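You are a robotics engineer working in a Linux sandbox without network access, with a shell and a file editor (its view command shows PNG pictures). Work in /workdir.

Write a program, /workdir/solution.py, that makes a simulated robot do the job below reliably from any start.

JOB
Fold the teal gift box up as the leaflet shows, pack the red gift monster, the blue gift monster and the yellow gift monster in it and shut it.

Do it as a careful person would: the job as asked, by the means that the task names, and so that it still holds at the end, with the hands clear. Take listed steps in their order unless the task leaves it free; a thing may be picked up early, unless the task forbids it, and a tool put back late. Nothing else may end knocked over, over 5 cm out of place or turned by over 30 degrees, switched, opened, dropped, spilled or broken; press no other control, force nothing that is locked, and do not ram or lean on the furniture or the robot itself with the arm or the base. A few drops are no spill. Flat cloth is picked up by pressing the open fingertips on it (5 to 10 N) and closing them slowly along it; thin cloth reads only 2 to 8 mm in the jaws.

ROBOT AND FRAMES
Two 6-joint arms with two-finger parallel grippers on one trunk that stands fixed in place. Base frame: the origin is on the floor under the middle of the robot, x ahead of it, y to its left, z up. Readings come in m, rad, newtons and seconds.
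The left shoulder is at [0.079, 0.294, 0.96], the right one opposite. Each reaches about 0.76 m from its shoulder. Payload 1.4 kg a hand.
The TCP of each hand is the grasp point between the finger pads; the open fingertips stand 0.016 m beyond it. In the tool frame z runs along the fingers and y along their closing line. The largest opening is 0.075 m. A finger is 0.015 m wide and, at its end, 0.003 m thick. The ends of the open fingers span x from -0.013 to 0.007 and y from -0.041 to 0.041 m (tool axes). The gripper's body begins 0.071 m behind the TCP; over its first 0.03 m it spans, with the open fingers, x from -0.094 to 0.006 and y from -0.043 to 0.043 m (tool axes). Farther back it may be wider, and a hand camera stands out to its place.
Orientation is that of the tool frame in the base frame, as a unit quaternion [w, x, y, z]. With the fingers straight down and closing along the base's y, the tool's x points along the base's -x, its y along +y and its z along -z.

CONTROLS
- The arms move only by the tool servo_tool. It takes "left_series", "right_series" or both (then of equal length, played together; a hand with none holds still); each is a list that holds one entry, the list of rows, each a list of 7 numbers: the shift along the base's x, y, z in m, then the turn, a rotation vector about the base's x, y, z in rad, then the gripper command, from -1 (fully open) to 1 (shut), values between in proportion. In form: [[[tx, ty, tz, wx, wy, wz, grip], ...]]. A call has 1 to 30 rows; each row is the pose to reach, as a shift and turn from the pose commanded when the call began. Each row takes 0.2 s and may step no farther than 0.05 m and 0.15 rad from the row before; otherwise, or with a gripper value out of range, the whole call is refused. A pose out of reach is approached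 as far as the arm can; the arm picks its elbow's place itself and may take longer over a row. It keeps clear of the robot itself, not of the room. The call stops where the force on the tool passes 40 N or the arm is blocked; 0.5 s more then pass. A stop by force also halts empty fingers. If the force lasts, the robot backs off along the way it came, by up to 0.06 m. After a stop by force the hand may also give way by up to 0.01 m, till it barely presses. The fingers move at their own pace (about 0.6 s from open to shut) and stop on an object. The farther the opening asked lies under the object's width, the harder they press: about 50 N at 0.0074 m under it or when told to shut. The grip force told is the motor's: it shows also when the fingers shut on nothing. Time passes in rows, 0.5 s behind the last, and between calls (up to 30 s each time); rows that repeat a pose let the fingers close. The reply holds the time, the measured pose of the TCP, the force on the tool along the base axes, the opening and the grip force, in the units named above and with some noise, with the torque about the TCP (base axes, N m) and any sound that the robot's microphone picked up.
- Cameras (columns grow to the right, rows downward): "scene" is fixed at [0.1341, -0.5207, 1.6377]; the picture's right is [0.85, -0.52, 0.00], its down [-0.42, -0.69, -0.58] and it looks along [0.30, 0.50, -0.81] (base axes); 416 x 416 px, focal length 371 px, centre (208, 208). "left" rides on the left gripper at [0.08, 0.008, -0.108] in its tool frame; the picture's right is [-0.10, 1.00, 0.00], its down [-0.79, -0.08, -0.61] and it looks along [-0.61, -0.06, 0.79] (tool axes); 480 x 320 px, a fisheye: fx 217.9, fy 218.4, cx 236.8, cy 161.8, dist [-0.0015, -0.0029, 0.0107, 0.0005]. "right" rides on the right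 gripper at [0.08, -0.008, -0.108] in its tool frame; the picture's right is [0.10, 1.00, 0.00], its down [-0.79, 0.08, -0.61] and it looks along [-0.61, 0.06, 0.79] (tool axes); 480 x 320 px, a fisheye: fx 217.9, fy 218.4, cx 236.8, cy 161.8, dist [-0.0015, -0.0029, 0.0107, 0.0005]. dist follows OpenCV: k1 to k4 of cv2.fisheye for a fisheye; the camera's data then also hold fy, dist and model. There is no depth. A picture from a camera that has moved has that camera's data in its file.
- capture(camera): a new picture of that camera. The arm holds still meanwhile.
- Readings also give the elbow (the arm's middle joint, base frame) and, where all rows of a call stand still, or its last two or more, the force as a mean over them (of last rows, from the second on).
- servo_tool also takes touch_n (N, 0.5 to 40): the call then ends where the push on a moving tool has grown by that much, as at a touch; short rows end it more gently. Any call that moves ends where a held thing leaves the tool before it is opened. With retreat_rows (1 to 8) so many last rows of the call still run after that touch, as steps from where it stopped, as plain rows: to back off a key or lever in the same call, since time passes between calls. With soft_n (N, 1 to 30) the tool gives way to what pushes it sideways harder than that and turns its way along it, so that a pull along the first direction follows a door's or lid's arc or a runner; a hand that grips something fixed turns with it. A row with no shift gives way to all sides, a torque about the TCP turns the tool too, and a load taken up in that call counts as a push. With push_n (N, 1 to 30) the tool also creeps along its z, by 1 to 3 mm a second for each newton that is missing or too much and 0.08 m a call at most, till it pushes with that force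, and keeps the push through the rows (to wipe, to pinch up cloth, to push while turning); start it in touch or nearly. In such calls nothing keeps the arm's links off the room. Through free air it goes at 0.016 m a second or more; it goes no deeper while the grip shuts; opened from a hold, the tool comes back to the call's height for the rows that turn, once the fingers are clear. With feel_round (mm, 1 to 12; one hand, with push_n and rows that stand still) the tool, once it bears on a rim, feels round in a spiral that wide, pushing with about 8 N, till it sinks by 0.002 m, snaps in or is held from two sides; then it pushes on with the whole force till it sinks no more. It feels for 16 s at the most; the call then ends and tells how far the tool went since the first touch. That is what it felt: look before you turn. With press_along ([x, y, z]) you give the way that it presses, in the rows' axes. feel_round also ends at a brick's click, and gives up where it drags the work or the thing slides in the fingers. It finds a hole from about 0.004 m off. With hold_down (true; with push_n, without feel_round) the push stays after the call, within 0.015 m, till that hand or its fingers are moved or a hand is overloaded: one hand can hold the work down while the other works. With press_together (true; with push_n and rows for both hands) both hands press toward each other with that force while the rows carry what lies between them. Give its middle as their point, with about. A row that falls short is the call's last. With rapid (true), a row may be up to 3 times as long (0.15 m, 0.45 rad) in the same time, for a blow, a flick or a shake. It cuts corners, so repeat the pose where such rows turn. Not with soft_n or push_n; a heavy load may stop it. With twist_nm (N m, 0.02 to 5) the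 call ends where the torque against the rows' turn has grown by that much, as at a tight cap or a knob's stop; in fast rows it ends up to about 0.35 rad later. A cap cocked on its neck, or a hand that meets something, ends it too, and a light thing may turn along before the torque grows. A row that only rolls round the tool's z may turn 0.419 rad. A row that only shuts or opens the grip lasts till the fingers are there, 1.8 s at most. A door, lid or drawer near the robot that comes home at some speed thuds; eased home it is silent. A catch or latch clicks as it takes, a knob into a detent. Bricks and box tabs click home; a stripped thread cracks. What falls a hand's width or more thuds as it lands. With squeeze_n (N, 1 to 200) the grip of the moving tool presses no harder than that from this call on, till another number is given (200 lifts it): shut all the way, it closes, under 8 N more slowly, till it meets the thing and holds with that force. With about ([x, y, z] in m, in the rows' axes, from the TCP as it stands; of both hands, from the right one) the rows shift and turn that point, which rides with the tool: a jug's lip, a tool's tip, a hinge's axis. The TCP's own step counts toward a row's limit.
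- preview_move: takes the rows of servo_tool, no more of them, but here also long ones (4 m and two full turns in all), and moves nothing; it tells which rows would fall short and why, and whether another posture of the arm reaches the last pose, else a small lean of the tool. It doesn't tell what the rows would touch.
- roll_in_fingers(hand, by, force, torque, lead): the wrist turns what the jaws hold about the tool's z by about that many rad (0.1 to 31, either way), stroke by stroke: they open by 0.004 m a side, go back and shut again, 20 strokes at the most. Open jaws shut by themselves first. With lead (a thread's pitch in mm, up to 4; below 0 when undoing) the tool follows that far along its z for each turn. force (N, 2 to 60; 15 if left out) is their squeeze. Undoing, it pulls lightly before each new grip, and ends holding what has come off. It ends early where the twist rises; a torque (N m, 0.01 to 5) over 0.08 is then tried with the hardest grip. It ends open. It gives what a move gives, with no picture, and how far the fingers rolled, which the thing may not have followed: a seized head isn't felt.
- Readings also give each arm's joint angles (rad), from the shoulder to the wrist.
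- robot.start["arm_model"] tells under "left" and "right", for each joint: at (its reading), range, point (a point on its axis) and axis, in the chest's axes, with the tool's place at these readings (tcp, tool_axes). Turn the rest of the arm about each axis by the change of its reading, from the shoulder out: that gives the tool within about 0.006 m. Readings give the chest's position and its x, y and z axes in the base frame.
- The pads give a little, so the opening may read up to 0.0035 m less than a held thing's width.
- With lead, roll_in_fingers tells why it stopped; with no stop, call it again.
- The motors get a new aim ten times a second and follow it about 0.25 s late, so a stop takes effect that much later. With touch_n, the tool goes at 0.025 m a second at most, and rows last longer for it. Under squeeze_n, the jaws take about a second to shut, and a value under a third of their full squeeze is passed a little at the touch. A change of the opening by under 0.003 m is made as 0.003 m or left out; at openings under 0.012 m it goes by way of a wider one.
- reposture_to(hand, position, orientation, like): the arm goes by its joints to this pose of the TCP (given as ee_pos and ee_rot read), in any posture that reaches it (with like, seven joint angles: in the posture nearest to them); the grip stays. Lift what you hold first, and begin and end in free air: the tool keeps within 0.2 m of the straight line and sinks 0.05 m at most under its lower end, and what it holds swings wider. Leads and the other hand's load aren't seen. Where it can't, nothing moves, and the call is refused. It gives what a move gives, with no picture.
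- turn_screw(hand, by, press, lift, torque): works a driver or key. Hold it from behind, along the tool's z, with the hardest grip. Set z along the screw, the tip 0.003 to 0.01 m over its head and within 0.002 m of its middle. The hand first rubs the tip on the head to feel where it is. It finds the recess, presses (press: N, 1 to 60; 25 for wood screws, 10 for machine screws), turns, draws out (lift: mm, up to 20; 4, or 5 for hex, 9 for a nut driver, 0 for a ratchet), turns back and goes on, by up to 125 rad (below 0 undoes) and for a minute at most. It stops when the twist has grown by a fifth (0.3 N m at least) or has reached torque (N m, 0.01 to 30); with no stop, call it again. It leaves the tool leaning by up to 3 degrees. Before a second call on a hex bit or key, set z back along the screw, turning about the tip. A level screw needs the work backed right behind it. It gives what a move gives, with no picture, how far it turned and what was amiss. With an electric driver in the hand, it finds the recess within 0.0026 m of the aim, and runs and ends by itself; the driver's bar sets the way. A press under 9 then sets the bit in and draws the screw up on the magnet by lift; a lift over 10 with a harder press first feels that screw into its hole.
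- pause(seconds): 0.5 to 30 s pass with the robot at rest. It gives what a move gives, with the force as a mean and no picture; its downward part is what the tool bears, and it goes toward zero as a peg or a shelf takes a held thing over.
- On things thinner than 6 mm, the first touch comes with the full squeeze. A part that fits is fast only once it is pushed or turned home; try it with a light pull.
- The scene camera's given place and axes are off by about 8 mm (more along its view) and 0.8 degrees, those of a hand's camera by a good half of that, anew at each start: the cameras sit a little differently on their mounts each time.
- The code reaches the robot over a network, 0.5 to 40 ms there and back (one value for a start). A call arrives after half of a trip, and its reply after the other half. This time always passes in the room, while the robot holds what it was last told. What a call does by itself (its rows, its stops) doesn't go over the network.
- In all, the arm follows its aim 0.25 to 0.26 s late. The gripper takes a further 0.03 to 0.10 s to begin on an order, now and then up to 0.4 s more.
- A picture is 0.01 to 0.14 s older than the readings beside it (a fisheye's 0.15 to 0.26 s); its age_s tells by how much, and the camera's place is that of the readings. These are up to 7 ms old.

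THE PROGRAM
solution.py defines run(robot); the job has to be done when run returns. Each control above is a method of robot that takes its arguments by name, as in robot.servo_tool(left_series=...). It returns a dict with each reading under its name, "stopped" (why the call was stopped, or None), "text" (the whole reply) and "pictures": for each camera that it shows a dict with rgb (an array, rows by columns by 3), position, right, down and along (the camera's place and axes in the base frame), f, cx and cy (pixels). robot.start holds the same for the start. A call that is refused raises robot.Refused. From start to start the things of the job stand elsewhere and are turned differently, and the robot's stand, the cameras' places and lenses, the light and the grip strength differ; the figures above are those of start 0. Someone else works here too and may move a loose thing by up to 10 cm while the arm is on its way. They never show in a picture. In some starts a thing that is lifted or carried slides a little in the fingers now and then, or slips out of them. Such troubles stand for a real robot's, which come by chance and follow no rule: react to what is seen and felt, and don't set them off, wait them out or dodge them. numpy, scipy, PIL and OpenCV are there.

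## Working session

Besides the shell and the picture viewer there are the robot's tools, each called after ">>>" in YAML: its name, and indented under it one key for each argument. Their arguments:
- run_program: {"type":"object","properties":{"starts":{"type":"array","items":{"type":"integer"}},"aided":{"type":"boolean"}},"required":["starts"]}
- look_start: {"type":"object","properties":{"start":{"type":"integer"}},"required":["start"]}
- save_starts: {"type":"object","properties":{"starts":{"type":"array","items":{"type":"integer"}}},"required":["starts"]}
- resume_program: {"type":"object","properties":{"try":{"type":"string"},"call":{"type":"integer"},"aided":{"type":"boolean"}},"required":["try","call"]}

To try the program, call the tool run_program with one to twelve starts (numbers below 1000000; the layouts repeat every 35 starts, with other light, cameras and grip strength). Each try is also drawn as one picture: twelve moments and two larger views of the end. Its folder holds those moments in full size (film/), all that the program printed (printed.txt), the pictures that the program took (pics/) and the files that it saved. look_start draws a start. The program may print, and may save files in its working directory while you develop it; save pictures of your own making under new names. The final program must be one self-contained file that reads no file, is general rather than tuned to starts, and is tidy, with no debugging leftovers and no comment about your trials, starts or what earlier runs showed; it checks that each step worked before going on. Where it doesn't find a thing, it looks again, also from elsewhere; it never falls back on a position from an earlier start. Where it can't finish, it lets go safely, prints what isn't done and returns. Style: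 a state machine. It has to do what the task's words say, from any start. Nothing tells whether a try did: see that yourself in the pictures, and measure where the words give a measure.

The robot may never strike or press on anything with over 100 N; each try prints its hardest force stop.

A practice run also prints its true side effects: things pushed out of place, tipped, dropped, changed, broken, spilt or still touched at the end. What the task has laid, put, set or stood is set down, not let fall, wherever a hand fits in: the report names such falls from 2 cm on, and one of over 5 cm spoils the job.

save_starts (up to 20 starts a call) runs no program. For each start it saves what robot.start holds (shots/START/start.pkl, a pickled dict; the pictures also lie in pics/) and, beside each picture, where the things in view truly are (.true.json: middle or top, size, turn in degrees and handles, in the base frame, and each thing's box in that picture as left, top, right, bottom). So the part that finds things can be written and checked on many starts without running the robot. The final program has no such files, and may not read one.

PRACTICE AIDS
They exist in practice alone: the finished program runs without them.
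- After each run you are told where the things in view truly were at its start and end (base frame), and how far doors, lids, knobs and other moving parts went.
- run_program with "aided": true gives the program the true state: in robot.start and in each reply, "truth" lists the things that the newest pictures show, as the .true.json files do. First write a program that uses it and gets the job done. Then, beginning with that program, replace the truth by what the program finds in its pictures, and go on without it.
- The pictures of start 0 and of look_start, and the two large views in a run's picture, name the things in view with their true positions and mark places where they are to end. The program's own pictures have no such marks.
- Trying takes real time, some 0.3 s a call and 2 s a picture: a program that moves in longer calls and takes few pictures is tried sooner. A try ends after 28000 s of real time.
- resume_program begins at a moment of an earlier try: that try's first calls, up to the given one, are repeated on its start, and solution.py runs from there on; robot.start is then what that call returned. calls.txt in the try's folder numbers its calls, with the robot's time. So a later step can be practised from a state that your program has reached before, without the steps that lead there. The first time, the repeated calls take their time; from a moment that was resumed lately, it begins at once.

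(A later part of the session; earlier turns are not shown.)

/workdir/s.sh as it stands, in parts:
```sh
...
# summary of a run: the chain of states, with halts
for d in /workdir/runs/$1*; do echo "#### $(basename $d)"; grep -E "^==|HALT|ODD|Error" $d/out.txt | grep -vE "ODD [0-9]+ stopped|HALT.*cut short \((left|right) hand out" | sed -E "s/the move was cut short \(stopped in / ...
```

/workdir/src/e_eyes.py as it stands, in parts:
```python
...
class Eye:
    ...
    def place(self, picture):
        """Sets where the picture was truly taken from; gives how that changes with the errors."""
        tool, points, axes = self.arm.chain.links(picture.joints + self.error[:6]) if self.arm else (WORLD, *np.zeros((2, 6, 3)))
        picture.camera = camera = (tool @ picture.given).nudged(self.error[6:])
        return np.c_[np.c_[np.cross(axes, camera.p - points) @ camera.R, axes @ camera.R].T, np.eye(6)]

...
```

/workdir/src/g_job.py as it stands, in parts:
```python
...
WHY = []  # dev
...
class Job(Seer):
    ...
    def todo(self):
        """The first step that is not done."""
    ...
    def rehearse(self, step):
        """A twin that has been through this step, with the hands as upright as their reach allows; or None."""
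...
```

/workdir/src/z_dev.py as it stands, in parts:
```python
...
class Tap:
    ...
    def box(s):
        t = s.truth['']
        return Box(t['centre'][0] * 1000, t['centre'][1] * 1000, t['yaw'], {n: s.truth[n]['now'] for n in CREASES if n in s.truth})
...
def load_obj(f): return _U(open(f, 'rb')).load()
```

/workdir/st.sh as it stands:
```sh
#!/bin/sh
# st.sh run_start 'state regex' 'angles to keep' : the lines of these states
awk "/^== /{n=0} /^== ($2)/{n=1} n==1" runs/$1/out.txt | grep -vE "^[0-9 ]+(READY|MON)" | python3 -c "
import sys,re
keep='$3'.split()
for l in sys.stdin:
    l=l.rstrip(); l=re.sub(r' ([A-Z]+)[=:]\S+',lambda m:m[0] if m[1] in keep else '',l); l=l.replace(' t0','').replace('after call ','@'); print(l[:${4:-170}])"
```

```bash
cd /workdir; grep -E "^table" runs/086_start40/out.txt; awk '/== turn_ear right/{n=1} n' runs/086_start40/out.txt | grep -E "taken|dragged|LOOK|^==" | sed -E 's/ t0.*//; s/ F\(.*g/ g/; s/ after call /@/; s/ t=.*//' | awk '/^== (fold|tip|front|raise|press)/{n=0} /^== (drag|turn)/{n=1} n' | cut -c1-140 | head -60
```

```text
table {'tray': array([430., -85.,  -9.]), 'edge': np.int64(225), 'wall': np.int64(780), 'leaflet': np.int64(780)}
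== turn_ear right front@144
148 taken (76, 0, 0): R tip(117 -108 26) err(5 -5 -2) g2.3 | box [432 156 742] -77 t1 LS=89 LFE=92 LBE=91 RS=84 RFE=-36 RBE=-35
154 LOOK [-11.3  10.    2.3] 124311 0 LS:94/89 RS:88/83 | box [432 155 741] -77
== drag@154
158 taken (-1, 0, 0, 1) -> [383. 145. -83.]: L tip(-87 -4 25) err(0 -4 -2) g2.3 | box [433 153 741] -77
159 dragged: L tip(-75 -28 28) err(1 1 1) g2.2 | box [403 136 743] -84 t1 LS=92 LFE=92 LBE=91 RS=83 RFE=35 RBE=-35
163 LOOK [-9.4  7.8  2. ] 106185 0 LS:94/90 RS:87/83 | box [403 136 742] -84
== drag@163
167 taken (-1, 0, 0, 1) -> [383. 145. -83.]: L tip(-88 -3 27) err(-1 -3 0) g2.3 | box [402 134 741] -84
168 dragged: L tip(-87 -6 30) err(3 3 3) g2.2 | box [401 135 743] -84 t1 LS=92 LFE=92 LBE=91 RS=83 RFE=35 RBE=-35?
172 LOOK [-9.7  6.8  1.8] 105542 0 LS:94/90 | box [401 135 742] -84
== drag@172
176 taken (-1, 0, 0, 1) -> [383. 145. -83.]: L tip(-86 -3 25) err(1 -3 -1) g2.3 | box [402 131 741] -84
177 dragged: L tip(-86 -4 28) err(5 2 2) g2.2 | box [401 132 743] -84 t1 LS=92 LFE=92 LBE=91 RS=83 RFE=35 RBE=-35?
181 LOOK [-10.3   7.    1.7] 106671 0 LS:94/90 RS:87/83 | box [401 132 742] -84
== drag@181
185 taken (-1, 0, 0, 1) -> [383. 145. -83.]: L tip(-88 -0 25) err(-1 0 -1) g2.3 | box [401 130 741] -85
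186 dragged: L tip(-91 -4 29) err(2 2 2) g2.2 | box [398 133 743] -84 t1 LS=92 LFE=92 LBE=91 RS=83 RFE=34 RBE=-35?
190 LOOK [-10.7   7.1   1.5] 105338 0 LS:94/90 | box [398 133 742] -84
== drag@190
194 taken (-1, 0, 0, 1) -> [383. 145. -83.]: L tip(-88 -3 23) err(-1 -3 -3) g2.3 | box [398 131 741] -85
195 dragged: L tip(-88 -3 27) err(4 -0 1) g2.2 | box [397 131 743] -85 t1 LS=92 LFE=92 LBE=91 RS=83 RFE=34 RBE=-35?
199 LOOK [-9.8  7.4  2.3] 105408 0 LS:94/90 RS:87/83 | box [397 131 742] -85
== drag@199
203 taken (-1, 0, 0, 1) -> [383. 145. -83.]: L tip(-87 -2 24) err(0 -2 -2) g2.3 | box [396 128 741] -85
204 dragged: L tip(-89 -2 27) err(4 1 1) g2.2 | box [396 130 742] -85
208 LOOK [-10.3   7.    1.9] 104289 0 LS:94/90 RS:87/83 | box [396 130 742] -85
== drag@235
239 taken (-1, 0, 0, 1) -> [428. 130. -84.]: L tip(-87 -2 26) err(0 -2 -0) g2.3 | box [396 126 741] -86
240 dragged: L tip(-78 39 29) err(0 -3 2) g2.2 | box [435 119 743] -87 t1 LS=92 LFE=92 LBE=91 RS=86 RFE=91 RBE=91
244 LOOK [-9.   8.5  1.4] 99282 50 LS:94/90 RBE:98/91 | box [435 119 741] -87
== drag@276
280 taken (-1, 0, 0, 1) -> [340. 125. -90.]: L tip(-87 -2 23) err(-0 -2 -3) g2.3 | box [443 117 741] -87
281 dragged: L tip(-94 -86 29) err(-1 -1 2) g2.2 | box [354 121 744] -91 t1 FW=90 WT=83 IW=96 LS=92 LFE=90 LBE=91 RS=89 RFE=90? RBE=91
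285 LOOK [-7.5  6.6  2. ] 91916 0 LBE:95/91 RBE:97/91 | box [354 121 742] -91
== drag@308
312 taken (-1, 0, 0, 1) -> [325. 130. -70.]: L tip(-87 -2 27) err(-0 -2 1) g2.5 | box [355 119 741] -90
313 dragged: L tip(-80 -48 29) err(4 -0 3) g2.2 | box [335 117 742] -73
317 LOOK [-8.   6.1  1.4] 89683 0 LBE:96/91 LLW:99/94 RS:95/91 RBE:97/91 | box [335 117 741] -73
== drag@317
321 taken (-1, 0, 0, 1) -> [325. 130. -70.]: L tip(-88 -1 24) err(-1 -1 -2) g2.5 | box [336 114 741] -74
322 dragged: L tip(-90 -3 27) err(3 -1 0) g2.2 | box [335 116 742] -73
326 LOOK [-9.2  4.8  1.6] 89165 0 LBE:96/91 LLW:99/94 RS:96/91 RBE:98/91 | box [335 116 742] -73
== drag@326
330 taken (-1, 0, 0, 1) -> [325. 130. -70.]: L tip(-88 -1 25) err(-1 -1 -2) g2.5 | box [336 114 741] -73
331 dragged: L tip(-90 -2 27) err(5 -2 0) g2.3 | box [335 115 742] -73
335 LOOK [-9.6  6.2  2. ] 89501 0 LS:96/92 LBE:96/91 LLW:98/94 RS:96/91 RBE:97/91 | box [335 115 742] -73
== drag@335
== END ('drag',)@335
```

```bash
cd /workdir; cat > tmp/why.py <<'E'
"""why.py run/ck_N : why the next step is not workable where the box is"""
import sys,glob,numpy as np; sys.path.insert(0,'/workdir'); import solution as S
for a in sys.argv[1:]:
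    job,state,n,truth=S.load_obj(glob.glob('/workdir/runs/'+a+'_*')[0]); S.WHY.clear(); st=job.todo()
    print(a,st,job.box.place.round(),job.goal,bool(job.rehearse(st)),[w for _,w in S.WHY])
E
python3 tmp/why.py 086_start40/ck_154 086_start40/ck_163 086_start40/ck_199 086_start40/ck_317 086_start37/ck_140 086_start53/ck_155 086_start66/ck_175 086_start66/ck_239 085_start0/ck_150 085_start0/ck_254
```

```text
086_start40/ck_154 ('fold_ear', 'right', 'front') [421. 165. -75.] [383 145 -83] False ['the right arm would come too near something at [337.   3. 774.]', 'the right arm would come too near something at [336.   4. 772.]', 'the right arm would come too near something at [336.   5. 771.]']
086_start40/ck_163 ('fold_ear', 'right', 'front') [394. 144. -82.] [383 145 -83] False ['the right arm would come too near something at [301.  20. 776.]', 'the right arm would come too near something at [289.  -6. 772.]', 'the right arm would come too near something at [289.  -5. 771.]']
086_start40/ck_199 ('fold_ear', 'right', 'front') [387. 138. -83.] [383 145 -83] False ['the right arm would come too near something at [304.  23. 779.]', 'the right arm would come too near something at [303.  25. 777.]', 'the right arm would come too near something at [287.  -2. 771.]']
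086_start40/ck_317 ('raise_wing', 'right') [327. 123. -72.] [325 130 -70] False ['the right hand cannot reach [537. 105. 777.]', 'the right arm would come too near something at [546.  37. 818.]', 'the right arm would come too near something at [545.  37. 817.]']
086_start37/ck_140 ('fold_ear', 'left', 'front') [377. 129. -71.] [383 115 -83] False ['the left hand would meet the trunk at [243. 242. 882.]', 'the left hand would meet the trunk at [243. 242. 882.]', 'the left hand would meet the trunk at [243. 242. 882.]']
086_start53/ck_155 ('fold_ear', 'right', 'back') [453. 153. -66.] [383 160 -53] False ['the right hand cannot reach [605.  56. 822.]', 'the right hand cannot reach [601.  86. 769.]', 'the right arm would come too near something at [605.  56. 772.]']
086_start66/ck_175 ('front_wall',) [433. 143. -69.] [428 130 -74] False ['the right hand cannot reach [480.  68. 828.]', 'the right hand cannot reach [477.  62. 830.]', 'the right hand cannot reach [476.  57. 832.]']
086_start66/ck_239 ('raise_wing', 'right') [349. 126. -79.] [340 145 -90] True ['the right hand cannot reach [555.  82. 777.]']
085_start0/ck_150 ('turn_ear', 'right', 'front') [462. 220. -88.] [428 175 -93] True []
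085_start0/ck_254 ('front_wall',) [505. 193. -90.] [443 145 -84] False ['the right hand cannot reach [503. 144. 742.]', 'the right hand cannot reach [534. 172. 820.]', 'the right hand cannot reach [518. 102. 830.]']
```

```bash
cd /workdir; ./st.sh 086_start53 "front_wall" "FW WT IW LFE RFE" 175 | sed -E 's/box \[([0-9]+) ([0-9]+) [0-9]+\]/\1,\2/' | grep -vE "ODD" | head -42; ./st.sh 086_start37 "front_wall" "FW WT IW LFE RFE" 175 | sed -E 's/box \[([0-9]+) ([0-9]+) [0-9]+\]/\1,\2/' | grep -vE "above" | head -34
```

```text
== front_wall @234 t=368.4
238 ready: L tip(-30 -142 19) err(-5 -2 -3) F(0 0 2) g75.0 R tip(11 28 2) err(-1 -6 -1) F(-1 1 -14) g0.0 | 391,166 -67 FW=18 LFE=92 RFE=92
239 first: L tip(-24 -42 83) err(1 1 -0) F(-0 3 1) g45.3 | 391,166 -67 FW=91 WT=6 IW=5 LFE=92 RFE=93
240 second: L tip(-32 -170 50) err(-7 -2 -1) F(1 0 0) g0.0 | 391,167 -67 FW=40 LFE=92 RFE=93
241 upright: L tip(-23 -86 90) err(2 2 -2) F(-0 3 1) g40.3 | 391,167 -67 FW=91 WT=7 IW=6 LFE=92 RFE=94
242 up: L tip(-23 -72 69) err(2 3 -1) F(-0 2 -2) g75.0 | 392,167 -67 FW=93 WT=56 IW=13 LFE=109 RFE=125
243 level: L tip(-24 -71 58) err(1 -0 12) F(1 0 -16) g74.5 | 392,167 -67 FW=92 WT=58 IW=32 LFE=111 RFE=117
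244 over: L tip(-24 -59 52) err(1 13 28) F(4 -1 -29) g45.1 | 392,167 -67 FW=92 WT=59 IW=36 LFE=111 RFE=117
   HALT 245 the move was cut short (stopped in row 3 (left hand): the force on the tool passed its limit at 47 N (the readings are from after the stop); the commanded pose is 
253 LOOK [ 17.6 -18.4  -2.6] 82411 97 FW:56/52 WT:18/30 | 423,180 -69 FW=52 WT=30 IW=30 LFE=93 RFE=93
== front_wall @262 t=418.0
266 ready: L tip(-27 -108 61) err(-2 -2 -1) F(0 -0 1) g75.0 R tip(13 30 3) err(1 -5 -0) F(-1 1 -14) g0.0 | 385,184 -71 FW=51 WT=30 IW=30 LFE=93 RFE=93
267 first: L tip(-20 -31 85) err(5 11 2) F(-0 1 1) g45.1 | 385,184 -71 FW=77 WT=33 IW=31 LFE=93 RFE=93
268 second: L tip(-31 -171 51) err(-6 -3 -1) F(1 0 -1) g0.0 | 385,184 -71 FW=40 WT=22 IW=22 LFE=93 RFE=93
269 upright: L tip(-19 -73 95) err(6 14 3) F(-0 1 -0) g39.8 | 385,184 -71 FW=52 WT=30 IW=30 LFE=93 RFE=93
270 up: L tip(-25 -66 66) err(-0 9 -4) F(0 0 1) g72.9 | 385,184 -71 FW=52 WT=30 IW=30 LFE=93 RFE=93
271 level: L tip(-35 -83 36) err(-9 -12 -10) F(0 0 2) g72.9 | 385,184 -71 FW=52 WT=30 IW=30 LFE=93 RFE=93
272 over: L tip(-36 -90 15) err(-11 -16 -8) F(1 0 0) g44.9 | 385,184 -71 FW=43 WT=32 IW=32 LFE=78 RFE=93
273 pinched 3: L tip(-33 -93 22) err(-6 -21 17) F(3 3 -20) g22.3 | 386,185 -70 FW=49 WT=46 IW=-5 LFE=73 RFE=93
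   HALT 274 the move was cut short (stopped in row 5 (left hand): the force on the tool passed its limit at 44 N (the readings are from after the stop); the commanded pose is 
282 LOOK [ 20.9 -15.1  -2.9] 87704 111 LFE:95/74 RFE:98/93 | 386,185 -70 FW=48 WT=30 IW=16 LFE=74 RFE=93
== front_wall @292 t=472.4
296 ready: L tip(-30 -117 53) err(-4 -3 -2) F(0 0 2) g75.0 R tip(12 29 2) err(0 -6 -1) F(-1 1 -13) g0.0 | 372,149 -61 FW=47 WT=30 IW=16 LFE=84 RFE=93
297 first: L tip(-21 -34 84) err(4 9 1) F(-0 1 1) g44.9 | 372,149 -61 FW=85 WT=34 IW=18 LFE=88 RFE=93
298 second: L tip(-32 -169 50) err(-7 -0 -2) F(1 -0 1) g0.0 | 372,149 -61 FW=40 WT=22 IW=9 LFE=89 RFE=93
299 upright: L tip(-22 -78 92) err(3 9 -0) F(-0 1 1) g39.6 | 372,149 -61 FW=79 WT=34 IW=19 LFE=89 RFE=93
300 up: L tip(-26 -70 65) err(-1 5 -5) F(-0 1 1) g75.0 | 372,149 -61 FW=52 WT=31 IW=17 LFE=89 RFE=93
301 level: L tip(-38 -79 34) err(-12 -8 -11) F(0 -0 2) g75.0 | 372,149 -61 FW=50 WT=30 IW=16 LFE=89 RFE=93
   HALT 302 the move was cut short (left hand out of reach, approached as far as the arm can)
310 LOOK [ 16.7 -13.9  -2.8] 95791 307 WT:14/30 IW:35/16 LFE:95/89 RFE:99/92 | 357,110 -63 FW=51 WT=30 IW=16 LFE=89 RFE=92
== front_wall @319 t=521.3
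== front_wall @216 t=338.0
220 ready: L tip(-29 -144 20) err(-4 -3 1) F(1 2 -4) g75.0 R tip(12 31 6) err(0 -4 3) F(-1 1 -15) g0.0 | 404,113 -82 FW=15 LFE=93 RFE=92
221 first: L tip(-25 -43 87) err(-0 1 4) F(1 5 -7) g45.4 | 405,113 -82 FW=91 WT=6 IW=5 LFE=93 RFE=93
222 second: L tip(-30 -173 54) err(-5 -4 2) F(1 2 -4) g0.0 | 405,113 -82 FW=40 LFE=93 RFE=94
223 upright: L tip(-24 -85 95) err(1 3 2) F(1 4 -5) g39.3 | 405,114 -82 FW=91 WT=8 IW=6 LFE=93 RFE=96
224 up: L tip(-24 -72 73) err(1 3 3) F(1 3 -9) g75.0 | 405,114 -82 FW=92 WT=53 IW=14 LFE=105 RFE=121
225 level: L tip(-24 -71 57) err(1 1 11) F(2 2 -17) g74.8 | 405,114 -82 FW=92 WT=47 IW=46 LFE=105 RFE=113
226 over: L tip(-23 -58 51) err(2 15 27) F(4 2 -28) g44.9 | 405,114 -82 FW=92 WT=43 IW=57 LFE=104 RFE=111
227 pinched 3: L tip(-29 -71 9) err(-2 0 4) F(2 2 -8) g8.8 | 406,114 -82 FW=90 WT=69 IW=111 LFE=90 RFE=90
234 press 9: R tip(68 -70 54) err(3 -3 1) F(-2 1 -11) g0.0 L tip(-28 -70 10) err(-1 1 5) F(2 2 -8) g11.8 | 406,114 -82 FW=90 WT=69 IW=110 LFE=90 RFE=90
235 press 15: R tip(68 -71 53) err(3 -3 -0) F(-2 1 -17) g0.0 L tip(-29 -71 9) err(-2 0 4) F(2 2 -7) g11.8 | 406,114 -82 FW=90 WT=69 IW=110 LFE=90 RFE=90
242 press 9: R tip(66 -62 55) err(2 -0 2) F(-3 1 -12) g0.0 L tip(-28 -70 9) err(-1 0 4) F(1 1 -7) g10.9 | 406,116 -81 FW=90 WT=69 IW=109 LFE=90 RFE=90
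243 press 15: R tip(67 -63 54) err(2 -0 0) F(-3 0 -18) g0.0 L tip(-28 -70 9) err(-1 0 4) F(1 1 -7) g10.9 | 406,116 -81 FW=90 WT=70 IW=109 LFE=90 RFE=90
248 press 9: R tip(69 -74 54) err(4 -2 1) F(-2 1 -11) g0.0 L tip(-29 -71 9) err(-2 -0 4) F(1 1 -7) g10.9 | 405,116 -81 FW=90 WT=70 IW=109 LFE=90 RFE=90
249 press 15: R tip(71 -74 53) err(6 -2 0) F(-2 1 -17) g0.0 L tip(-29 -71 9) err(-2 -0 4) F(1 1 -7) g10.9 | 405,116 -81 FW=90 WT=70 IW=109 LFE=90 RFE=90
254 LOOK [2.9 8.  1.9] 81837 4 WT:34/39 IW:71/66 RFE:93/87 | 414,173 -68 FW=51 WT=39 IW=66 LFE=90 RFE=87
== front_wall @263 t=414.2
267 ready: L tip(-35 -92 50) err(-5 -2 2) F(1 0 4) g75.0 R tip(13 34 7) err(1 -1 4) F(-0 0 -12) g0.0 | 387,130 -83 FW=48 WT=40 IW=67 LFE=90 RFE=87
268 propped: L tip(-35 -49 57) err(-7 7 7) F(1 1 7) g44.1 | 393,134 -86 FW=91 WT=39 IW=66 LFE=96 RFE=97
269 over: L tip(-30 -48 21) err(-5 6 -0) F(1 2 -6) g41.6 | 393,134 -86 FW=88 WT=48 IW=89 LFE=89 RFE=89
270 pinched 3: L tip(-28 -63 9) err(-1 7 4) F(1 1 -6) g8.4 | 393,135 -86 FW=90 WT=60 IW=120 LFE=90 RFE=90
275 press 9: R tip(69 -64 54) err(3 2 1) F(-2 0 -9) g0.0 L tip(-28 -68 9) err(-1 3 4) F(2 1 -7) g14.3 | 390,139 -83 FW=90 WT=73 IW=106 LFE=90 RFE=90
   ODD 276 {'heard': 'click, click'}
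276 press 15: R tip(69 -64 53) err(4 3 -0) F(-2 0 -15) g0.0 L tip(-29 -68 9) err(-2 3 4) F(2 1 -7) g11.3 | 390,139 -83 FW=90 WT=80 IW=100 LFE=90 RFE=90
281 LOOK [2.9 6.5 1.9] 84150 0 | 392,139 -84 FW=90 WT=80 IW=99 LFE=90 RFE=90?
```

```bash
cd /workdir; wc -l src/*.py; cat src/a_geom.py src/b_arm.py
```

```text
   108 src/a_geom.py
   286 src/b_arm.py
   122 src/c_box.py
   210 src/d_sight.py
   221 src/e_eyes.py
   130 src/f_table.py
   835 src/g_job.py
     8 src/h_run.py
   110 src/z_dev.py
  2030 total
import re
from collections import Counter
from contextlib import suppress
from copy import copy
from itertools import accumulate, product

import cv2
import numpy as np
from scipy.ndimage import map_coordinates
from scipy.optimize import least_squares
from scipy.spatial import cKDTree
from scipy.spatial.transform import Rotation

# Lengths are in millimetres, angles in degrees and forces in newtons unless said otherwise.
TABLE = 740.0
EYE = np.eye(3)


class Halt(Exception):
    """A step cannot be carried on."""


def sin(a):
    return np.sin(np.radians(a))


def cos(a):
    return np.cos(np.radians(a))


def wrap(a):
    return (a + 180) % 360 - 180


def norm(v):
    return np.linalg.norm(v, axis=-1)


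def unit(v):
    return v / (norm(v)[..., None] + 1e-12)


def dot(a, b):
    return (a * b).sum(-1)


def expr(w):
    """Rotation matrix of a rotation vector in radians."""
    return cv2.Rodrigues(np.asarray(w, float))[0]


def logr(R):
    return Rotation.from_matrix(R).as_rotvec()


def rot(x=0.0, y=0.0, z=0.0):
    return expr(np.radians([x, y, z]))


def aim(tilt=0.0, pitch=0.0, roll=0.0, yaw=0.0):
    """Tool orientation in the box's axes. At zero the fingers point down and close along x, with the
    camera to the front; tilt swings them toward +x, pitch toward +y, roll turns the camera toward +x."""
    return rot(z=yaw) @ rot(y=-tilt) @ rot(x=pitch) @ rot(z=90 + roll) @ np.diag([-1.0, 1.0, -1.0])


class Frame:
    """A rigid frame."""

    def __init__(self, R=EYE, p=(0, 0, 0)):
        self.R, self.p = np.array(R, float), np.array(p, float)

    def __call__(self, points):
        return self.p + np.asarray(points, float) @ self.R.T

    def local(self, points):
        return (np.asarray(points, float) - self.p) @ self.R

    def sub(self, R=EYE, at=(0, 0, 0)):
        return Frame(self.R @ R, self(at))

    def turned(self, R, about):
        return self.sub(R, about - R @ about)

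    def __matmul__(self, other):
        return self.sub(other.R, other.p)

    def inverse(self):
        return Frame(self.R.T, -self.p @ self.R)

    def nudged(self, twist):
        """Shifted and turned (radians) along its own axes."""
        return self.sub(expr(twist[3:]), twist[:3])

    def twist_to(self, other):
        return np.r_[self.local(other.p), logr(self.R.T @ other.R)]


WORLD = Frame()


def on_table(x, y, yaw):
    return Frame(rot(z=yaw), (x, y, TABLE))


def placed(places, local):
    """Places on the table (x, y, yaw), from those given relative to other places."""
    (x, y, yaw), (u, v, turn) = np.moveaxis(places, -1, 0), np.moveaxis(local, -1, 0)
    return np.stack([x + cos(yaw) * u - sin(yaw) * v, y + sin(yaw) * u + cos(yaw) * v, yaw + turn], -1)


# ---------------------------------------------------------------- arms

JOINTS = [0, 1, 3, 4, 5, 6]
STIFFNESS = np.array([80, 80, 80, 10, 10, 10]) * 1e3    # N mm per radian
OPEN = 75.0
ELBOW_BENT = 0.4    # radians; a straighter elbow gains no reach
MAX_LEAD = 100.0    # a command much farther from the tool than this counts as blocked
PALM = np.array([*product((7, -44, -94), (-45, 45), (-71, -90))])
WRIST = np.array([*product((-75, -13), (-31, 31), (-130, -190)), *product([96], (-18, 18), (-102, -128))])
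FINGER = np.array([(0, 2, 16), (7, 11, -20), (-42, 11, -20), (7, 17, -41), (-68, 11, -41), (7, 22, -62), (-44, 16, -62), (-94, 10, -62), (7, 0, -62)])


def hand_parts(gap):
    """Points on the parts of a hand, in its own frame."""
    return [WRIST, PALM] + [(FINGER + (0, gap / 2, 0)) * (1, s, 1) for s in (-1, 1)]


def meets_trunk(tool, margin=0):
    """Whether the hand would meet the robot's trunk or a shoulder."""
    x, y, z = tool([(80, 0, -115), (0, 0, 0), (-20, 35, -90), (-20, -35, -90), (-80, 27, -65), (-80, -27, -65), (-44, 0, -170)]).T
    return np.any((x < 196 + margin) & (z < 878 + margin) | (norm(np.c_[x, abs(y), z] - (80, 303, 960)) < 95))


class Chain:
    """Kinematics of one arm; joint angles are in radians."""

    def __init__(self, model, chest):
        self.points = (np.array(model["point"])[JOINTS] + chest) * 1000
        axes = np.array(model["axis"])[JOINTS]
        self.axes = axes / norm(axes)[:, None]
        self.zero = np.array(model["at"])[JOINTS]
        self.low, self.high = np.array(model["range"])[JOINTS].T
        self.low[2] = ELBOW_BENT
        self.tool = Frame(expr(logr(np.array(model["tool_axes"]).T)), (np.array(model["tcp"]) + chest) * 1000)

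    def links(self, q):
        """The tool's frame, and each joint's place and axis."""
        R, t, points, axes = EYE, np.zeros(3), np.empty((6, 3)), np.empty((6, 3))
        for i in range(6):
            points[i], axes[i] = R @ self.points[i] + t, R @ self.axes[i]
            R = R @ expr(self.axes[i] * (q[i] - self.zero[i]))
            t = points[i] - R @ self.points[i]
        return Frame(R @ self.tool.R, R @ self.tool.p + t), points, axes

    def pose(self, q):
        return self.links(q)[0]

    def jacobian(self, q, point=(0, 0, 0)):
        tool, points, axes = self.links(q)
        return np.cross(axes, tool(point) - points).T

    def solve(self, goal, q, point=(0, 0, 0), margin=0.04):
        """Joint angles that bring this point of the tool to its goal, the tool leaning where it must.
        With them come the distance and the angle (degrees) that are left."""
        low, high, target = self.low + margin, self.high - margin, goal(point)
        for i in range(80):
            tool, points, axes = self.links(q)
            weight = 200 if i < 20 else 25
            e = np.r_[target - tool(point), weight * logr(goal.R @ tool.R.T)]
            J = np.vstack([np.cross(axes, tool(point) - points).T, weight * axes.T])
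            pull = J.T @ e
            J = J * ~((q <= low) & (pull < 0) | (q >= high) & (pull > 0))
            dq = np.linalg.solve(J.T @ J + (1 + 0.05 * e @ e + 30 * norm(e[:3])) * np.eye(6), J.T @ e)
            if e @ e < 1e-4 or i > 20 and np.abs(dq).max() < 1e-4:
                break
            q = np.clip(q + dq * min(1, 0.4 / np.abs(dq).max()), low, high)
        return q, norm(e[:3]), np.degrees(norm(e[3:]) / weight)


class Way:
    """A way-point: a point of the hand goes to `at` in `frame`, with the tool turned as R and pushing with `push`.
    `finger` picks that point: the middle of the tips (0), the tip on the tool's +y (1) or -y (-1) side."""

    def __init__(self, frame, at, R, gap=None, finger=0, push=(0, 0, 0), point=(0, 0, 16), step=40, turn=8, rows=1, stay=0, slack=10, margin=0):
        self.at, self.R, self.push = frame(at), frame.R @ R, frame.R @ np.array(push, float)
        self.gap, self.finger, self.point, self.margin = gap, finger, np.array(point, float), margin
        self.step, self.turn, self.rows, self.stay, self.slack = step, np.radians(turn), rows, stay, slack

    def offset(self, gap):
        return self.point + (0, self.finger * gap / 2, 0)

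    def tool(self):
        return Frame(self.R, self.at - self.R @ self.offset(self.gap or 0))


class Arm:
    """One arm: its calibration, and commands that allow for its soft, rubbing joints."""

    def __init__(self, name, start):
        self.name, self.side = name, -1 if name == "left" else 1
        self.chain = Chain(start["arm_model"][name], start["chest position"])
        self.shoulder = self.chain.points[0, :2]
        self.offset, self.reach = np.zeros(6), np.array([0, 0, -4.0])
        self.q, self.table, self.most_lead = self.chain.zero, None, MAX_LEAD
        self.read(start)
        self.gap, self.sent, self.sent_q = self.opening, self.told, self.q
        self.relax()

    def read(self, reply):
        w, x, y, z = reply[self.name + "_ee_rot"]
        self.told = Frame(Rotation.from_quat([x, y, z, w]).as_matrix(), np.array(reply[self.name + "_ee_pos"]) * 1000)
        self.before, self.q = self.q, np.array(reply[self.name + "_joint angles"])[JOINTS]
        self.opening = reply[self.name + "_opening"] * 1000

    def relax(self):
        """Give up the goal and any push; the next move begins where the tool is."""
        self.goal, self.push = self.q.copy(), np.zeros(3)
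        self.sense, self.trim, self.load = np.zeros(6), np.zeros(6), np.zeros(6)

    def pose(self, q=None):
        """Where the tool truly is at these joint readings."""
        return self.chain.pose((self.q if q is None else q) + self.offset).sub(at=self.reach)

    def solve(self, frame, q, point=(0, 0, 16)):
        q, miss, lean = self.chain.solve(frame.sub(at=-self.reach), q + self.offset, point + self.reach)
        return q - self.offset, miss, lean

    def friction(self, q):
        """How far each joint trails its command, in radians."""
        tool, points, _ = self.chain.links(q)
        centres = np.array([points[2], points[3], points[4], points[5] + 50 * tool.R[:, 2]])
        weight = (norm((centres - points[0])[:, :2]) - 20) @ [7.4, 7.4, 8.8, 6.9]
        return np.array([0.004, 3e-6 * weight, 0.019, 0.019, 0.015, 0.014])

    def plan(self, ways):
        """Rows of (joint angles, push, push's joint lead, gap) through the way-points."""
        q, push, gap, rows = self.goal, self.push, self.gap, []
        tool = self.pose(q)
        for way in ways:
            start, turn = tool(way.offset(gap)), logr(way.R @ tool.R.T)
            last_gap = gap if way.gap is None else way.gap
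            n = int(max(way.rows, np.ceil(norm(way.at - start) / way.step), np.ceil(norm(turn) / way.turn)))
            for k in np.arange(1, n + 1) / n:
                R, g, f = expr(turn * k) @ tool.R, gap + (last_gap - gap) * k, push + (way.push - push) * k
                target = Frame(R, start + (way.at - start) * k - R @ way.offset(g))
                q, miss, lean = self.solve(target, q, way.offset(g))
                if miss > 2 or lean > (way.slack if k == 1 else 30):
                    raise Halt(f"the {self.name} hand cannot reach {target.p.round()}")
                load = self.chain.jacobian(q, way.offset(g) + self.reach).T @ f / STIFFNESS
                load *= min(1, self.most_lead * np.interp(q[2], (0.66, 0.84), (0.72, 1)) / max(norm(self.chain.jacobian(q) @ load), 1))
                share = next((share for share in (1, 0.8, 0.6) if not meets_trunk(self.chain.pose(q + share * load))), None)
                if share is None:
                    raise Halt(f"the {self.name} hand would meet the trunk at {target.p.round()}")
                if self.table and self.table.in_the_way(self.pose(q)(np.vstack(hand_parts(g))), self.chain.links(q)[1], way.margin if k == 1 else min(0, way.margin)):
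                    raise Halt(f"the {self.name} arm would come too near something at {target.p.round()}")
                load = share * load
                rows.append((q, f, load, g))
            rows += rows[-1:] * way.stay
            tool, push, gap = self.pose(q), way.push, last_gap
        return rows

    def can(self, ways):
        try:
            return bool(self.plan(ways))
        except Halt:
            return False

    def command(self, q, push, load, gap):
        change = q - self.goal
        self.sense = np.clip(self.sense + change / 0.003, -1, 1)
        self.trim = self.trim * np.exp(-np.abs(change) / 0.15)
        self.goal, self.push, self.load, self.gap = q, push, load, gap
        return self.lead(q)

    def lead(self, q):
        return np.clip(q + self.sense * self.friction(q) + self.trim + self.load, self.chain.low + 0.025, self.chain.high - 0.025)

    def force(self, lag):
        """The push of the fingertips that this lag of the joints amounts to."""
        weights = 1 / self.friction(self.q).clip(0.008)
        J = (self.chain.jacobian(self.q, (0, 0, 16)) / STIFFNESS * weights).T
        return np.linalg.lstsq(J, lag * weights, rcond=None)[0]

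    def observe(self, limit):
        """Take what the joints trail by, beyond their friction, into the next commands."""
        lag, rub, moved = self.sent_q - self.q - self.load, self.friction(self.q), self.q - self.before
        self.trim = np.where(np.abs(moved) > 0.002, lag - np.sign(moved) * rub, np.clip(self.trim, lag - rub, lag + rub))
        self.trim *= min(1, limit / max(norm(self.force(self.trim)), 0.01))

    def follow(self, q, push, load, gap):
        self.goal, self.push, self.load, self.gap = q, push, load, gap
        self.sense = np.clip((q - self.q) / 0.003, -1, 1)
        return self.lead(q)

    def error(self):
        return self.pose(self.goal).p - self.pose().p


class Rig:
    """Both arms, moved together."""

    def __init__(self, robot):
        self.robot, self.reply, self.clicks, self.astray = robot, robot.start, 0, False
        self.arms = self.left, self.right = Arm("left", robot.start), Arm("right", robot.start)

    def twin(self):
        """A copy that only plans its moves."""
        twin = copy(self)
        twin.robot, twin.arms = None, (copy(self.left), copy(self.right))
        twin.left, twin.right = twin.arms
        return twin

    def plans(self, paths):
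        """The arms' rows, of one length."""
        plans = {arm: arm.plan(ways if isinstance(ways, list) else [ways]) or [(arm.goal, arm.push, arm.load, arm.gap)]
                 for arm, ways in paths.items()}
        return [{arm: plan[min(i, len(plan) - 1)] for arm, plan in plans.items()} for i in range(max(map(len, plans.values()), default=0))]

    def move(self, paths, hold=0, laden=False):
        """Go through the way-points at one go."""
        steps = self.plans(paths)
        self.play([{arm: (arm.command(*row), row[3]) for arm, row in step.items()} for step in steps + steps[-1:] * hold], laden)

    def track(self, paths, limit=5):
        """Go row by row, and make up for whatever holds the hands back, up to `limit` newtons."""
        for step in self.plans(paths):
            for arm in step:
                arm.observe(limit)
            self.play([{arm: (arm.follow(*row), row[3]) for arm, row in step.items()}])

    def settle(self, *arms, within=1.5, tries=2, limit=2):
        """Takes out what the hands are off by in free air."""
        for _ in range(tries):
            off = {arm: [] for arm in arms if norm(arm.error()) > within}
            if off:
                self.track(off, limit)

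    def play(self, steps, laden=False):
        """Send rows of joint angles and gaps. Unless `laden`, it is no matter if something leaves the jaws."""
        if steps and not self.robot:
            for arm in steps[-1]:
                arm.q, arm.opening = arm.goal, max(arm.gap, 2)
        held = {arm: (arm.sent_q, arm.gap) for arm in self.arms}
        while steps and self.robot:
            steps = self.in_short_rows(steps)
            stop = self.send(steps[:30])
            if stop and (laden or "left the tool" not in stop):
                raise Halt(f"the move was cut short ({stop})")
            steps = [held | step for step in steps[max(1, int(re.search(r"row (\d+)", stop)[1]) - 1):]] if stop else steps[30:]

    @staticmethod
    def in_short_rows(steps):
        rows, last = [], {arm: (arm.sent_q, arm.sent) for arm in steps[0]}
        for step in steps:
            for n in range(1, 60):
                parts = {arm: np.linspace(last[arm][0], q, n + 1)[1:] for arm, (q, _) in step.items()}
                poses = {arm: [last[arm][1]] + [arm.chain.pose(q) for q in part] for arm, part in parts.items()}
                if all(norm(a.p - b.p) < 48 and norm(logr(a.R @ b.R.T)) < 0.146 for p in poses.values() for a, b in zip(p, p[1:])):
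                    break
            rows += [{arm: (parts[arm][i], step[arm][1]) for arm in step} for i in range(n)]
            last = {arm: (parts[arm][-1], poses[arm][-1]) for arm in step}
        return rows

    def send(self, rows):
        """One call of the robot; tells why it was stopped or fell short, if it did."""
        def entry(arm, q, gap):
            pose = arm.chain.pose(q)
            return [*((pose.p - arm.sent.p) / 1000).tolist(), *logr(pose.R @ arm.sent.R.T).tolist(), float(np.clip(1 - 2 * gap / OPEN, -1, 1))]
        self.take(self.robot.servo_tool(**{arm.name + "_series": [[entry(arm, *row[arm]) for row in rows]] for arm in rows[0]}))
        for arm, (q, _) in rows[-1].items():
            arm.sent_q, arm.sent = q, arm.chain.pose(q)
        short = {arm: key for arm in self.arms for key in self.reply if key.startswith(arm.name + " hand")}
        for arm in self.arms if self.reply["stopped"] else short:
            if f"({arm.name} hand): the arm was blocked" in str(self.reply["stopped"]):
                arm.most_lead = max(70, arm.most_lead - 15)
            arm.sent_q, arm.sent, self.astray = arm.q.copy(), arm.told, True
        return self.reply["stopped"] or ", ".join(short.values())

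    def take(self, reply):
        self.reply = reply
        self.clicks += str(reply.get("heard", "")).count("click")
        for arm in self.arms:
            arm.read(reply)

    def resync(self):
        """After a cut-short move the pose that the robot is holding is only roughly known. This sets it anew, in free air."""
        with suppress(self.robot.Refused):
            for arm in self.arms if self.astray else ():
                q, pose = arm.q, arm.chain.pose(arm.q)
                x, y, z, w = Rotation.from_matrix(pose.R).as_quat().tolist()
                self.take(self.robot.reposture_to(hand=arm.name, position=(pose.p / 1000).tolist(), orientation=[w, x, y, z], like=np.insert(q, 2, 0).tolist()))
                arm.sent_q, arm.sent = q, pose
                arm.relax()
            self.astray = False
```

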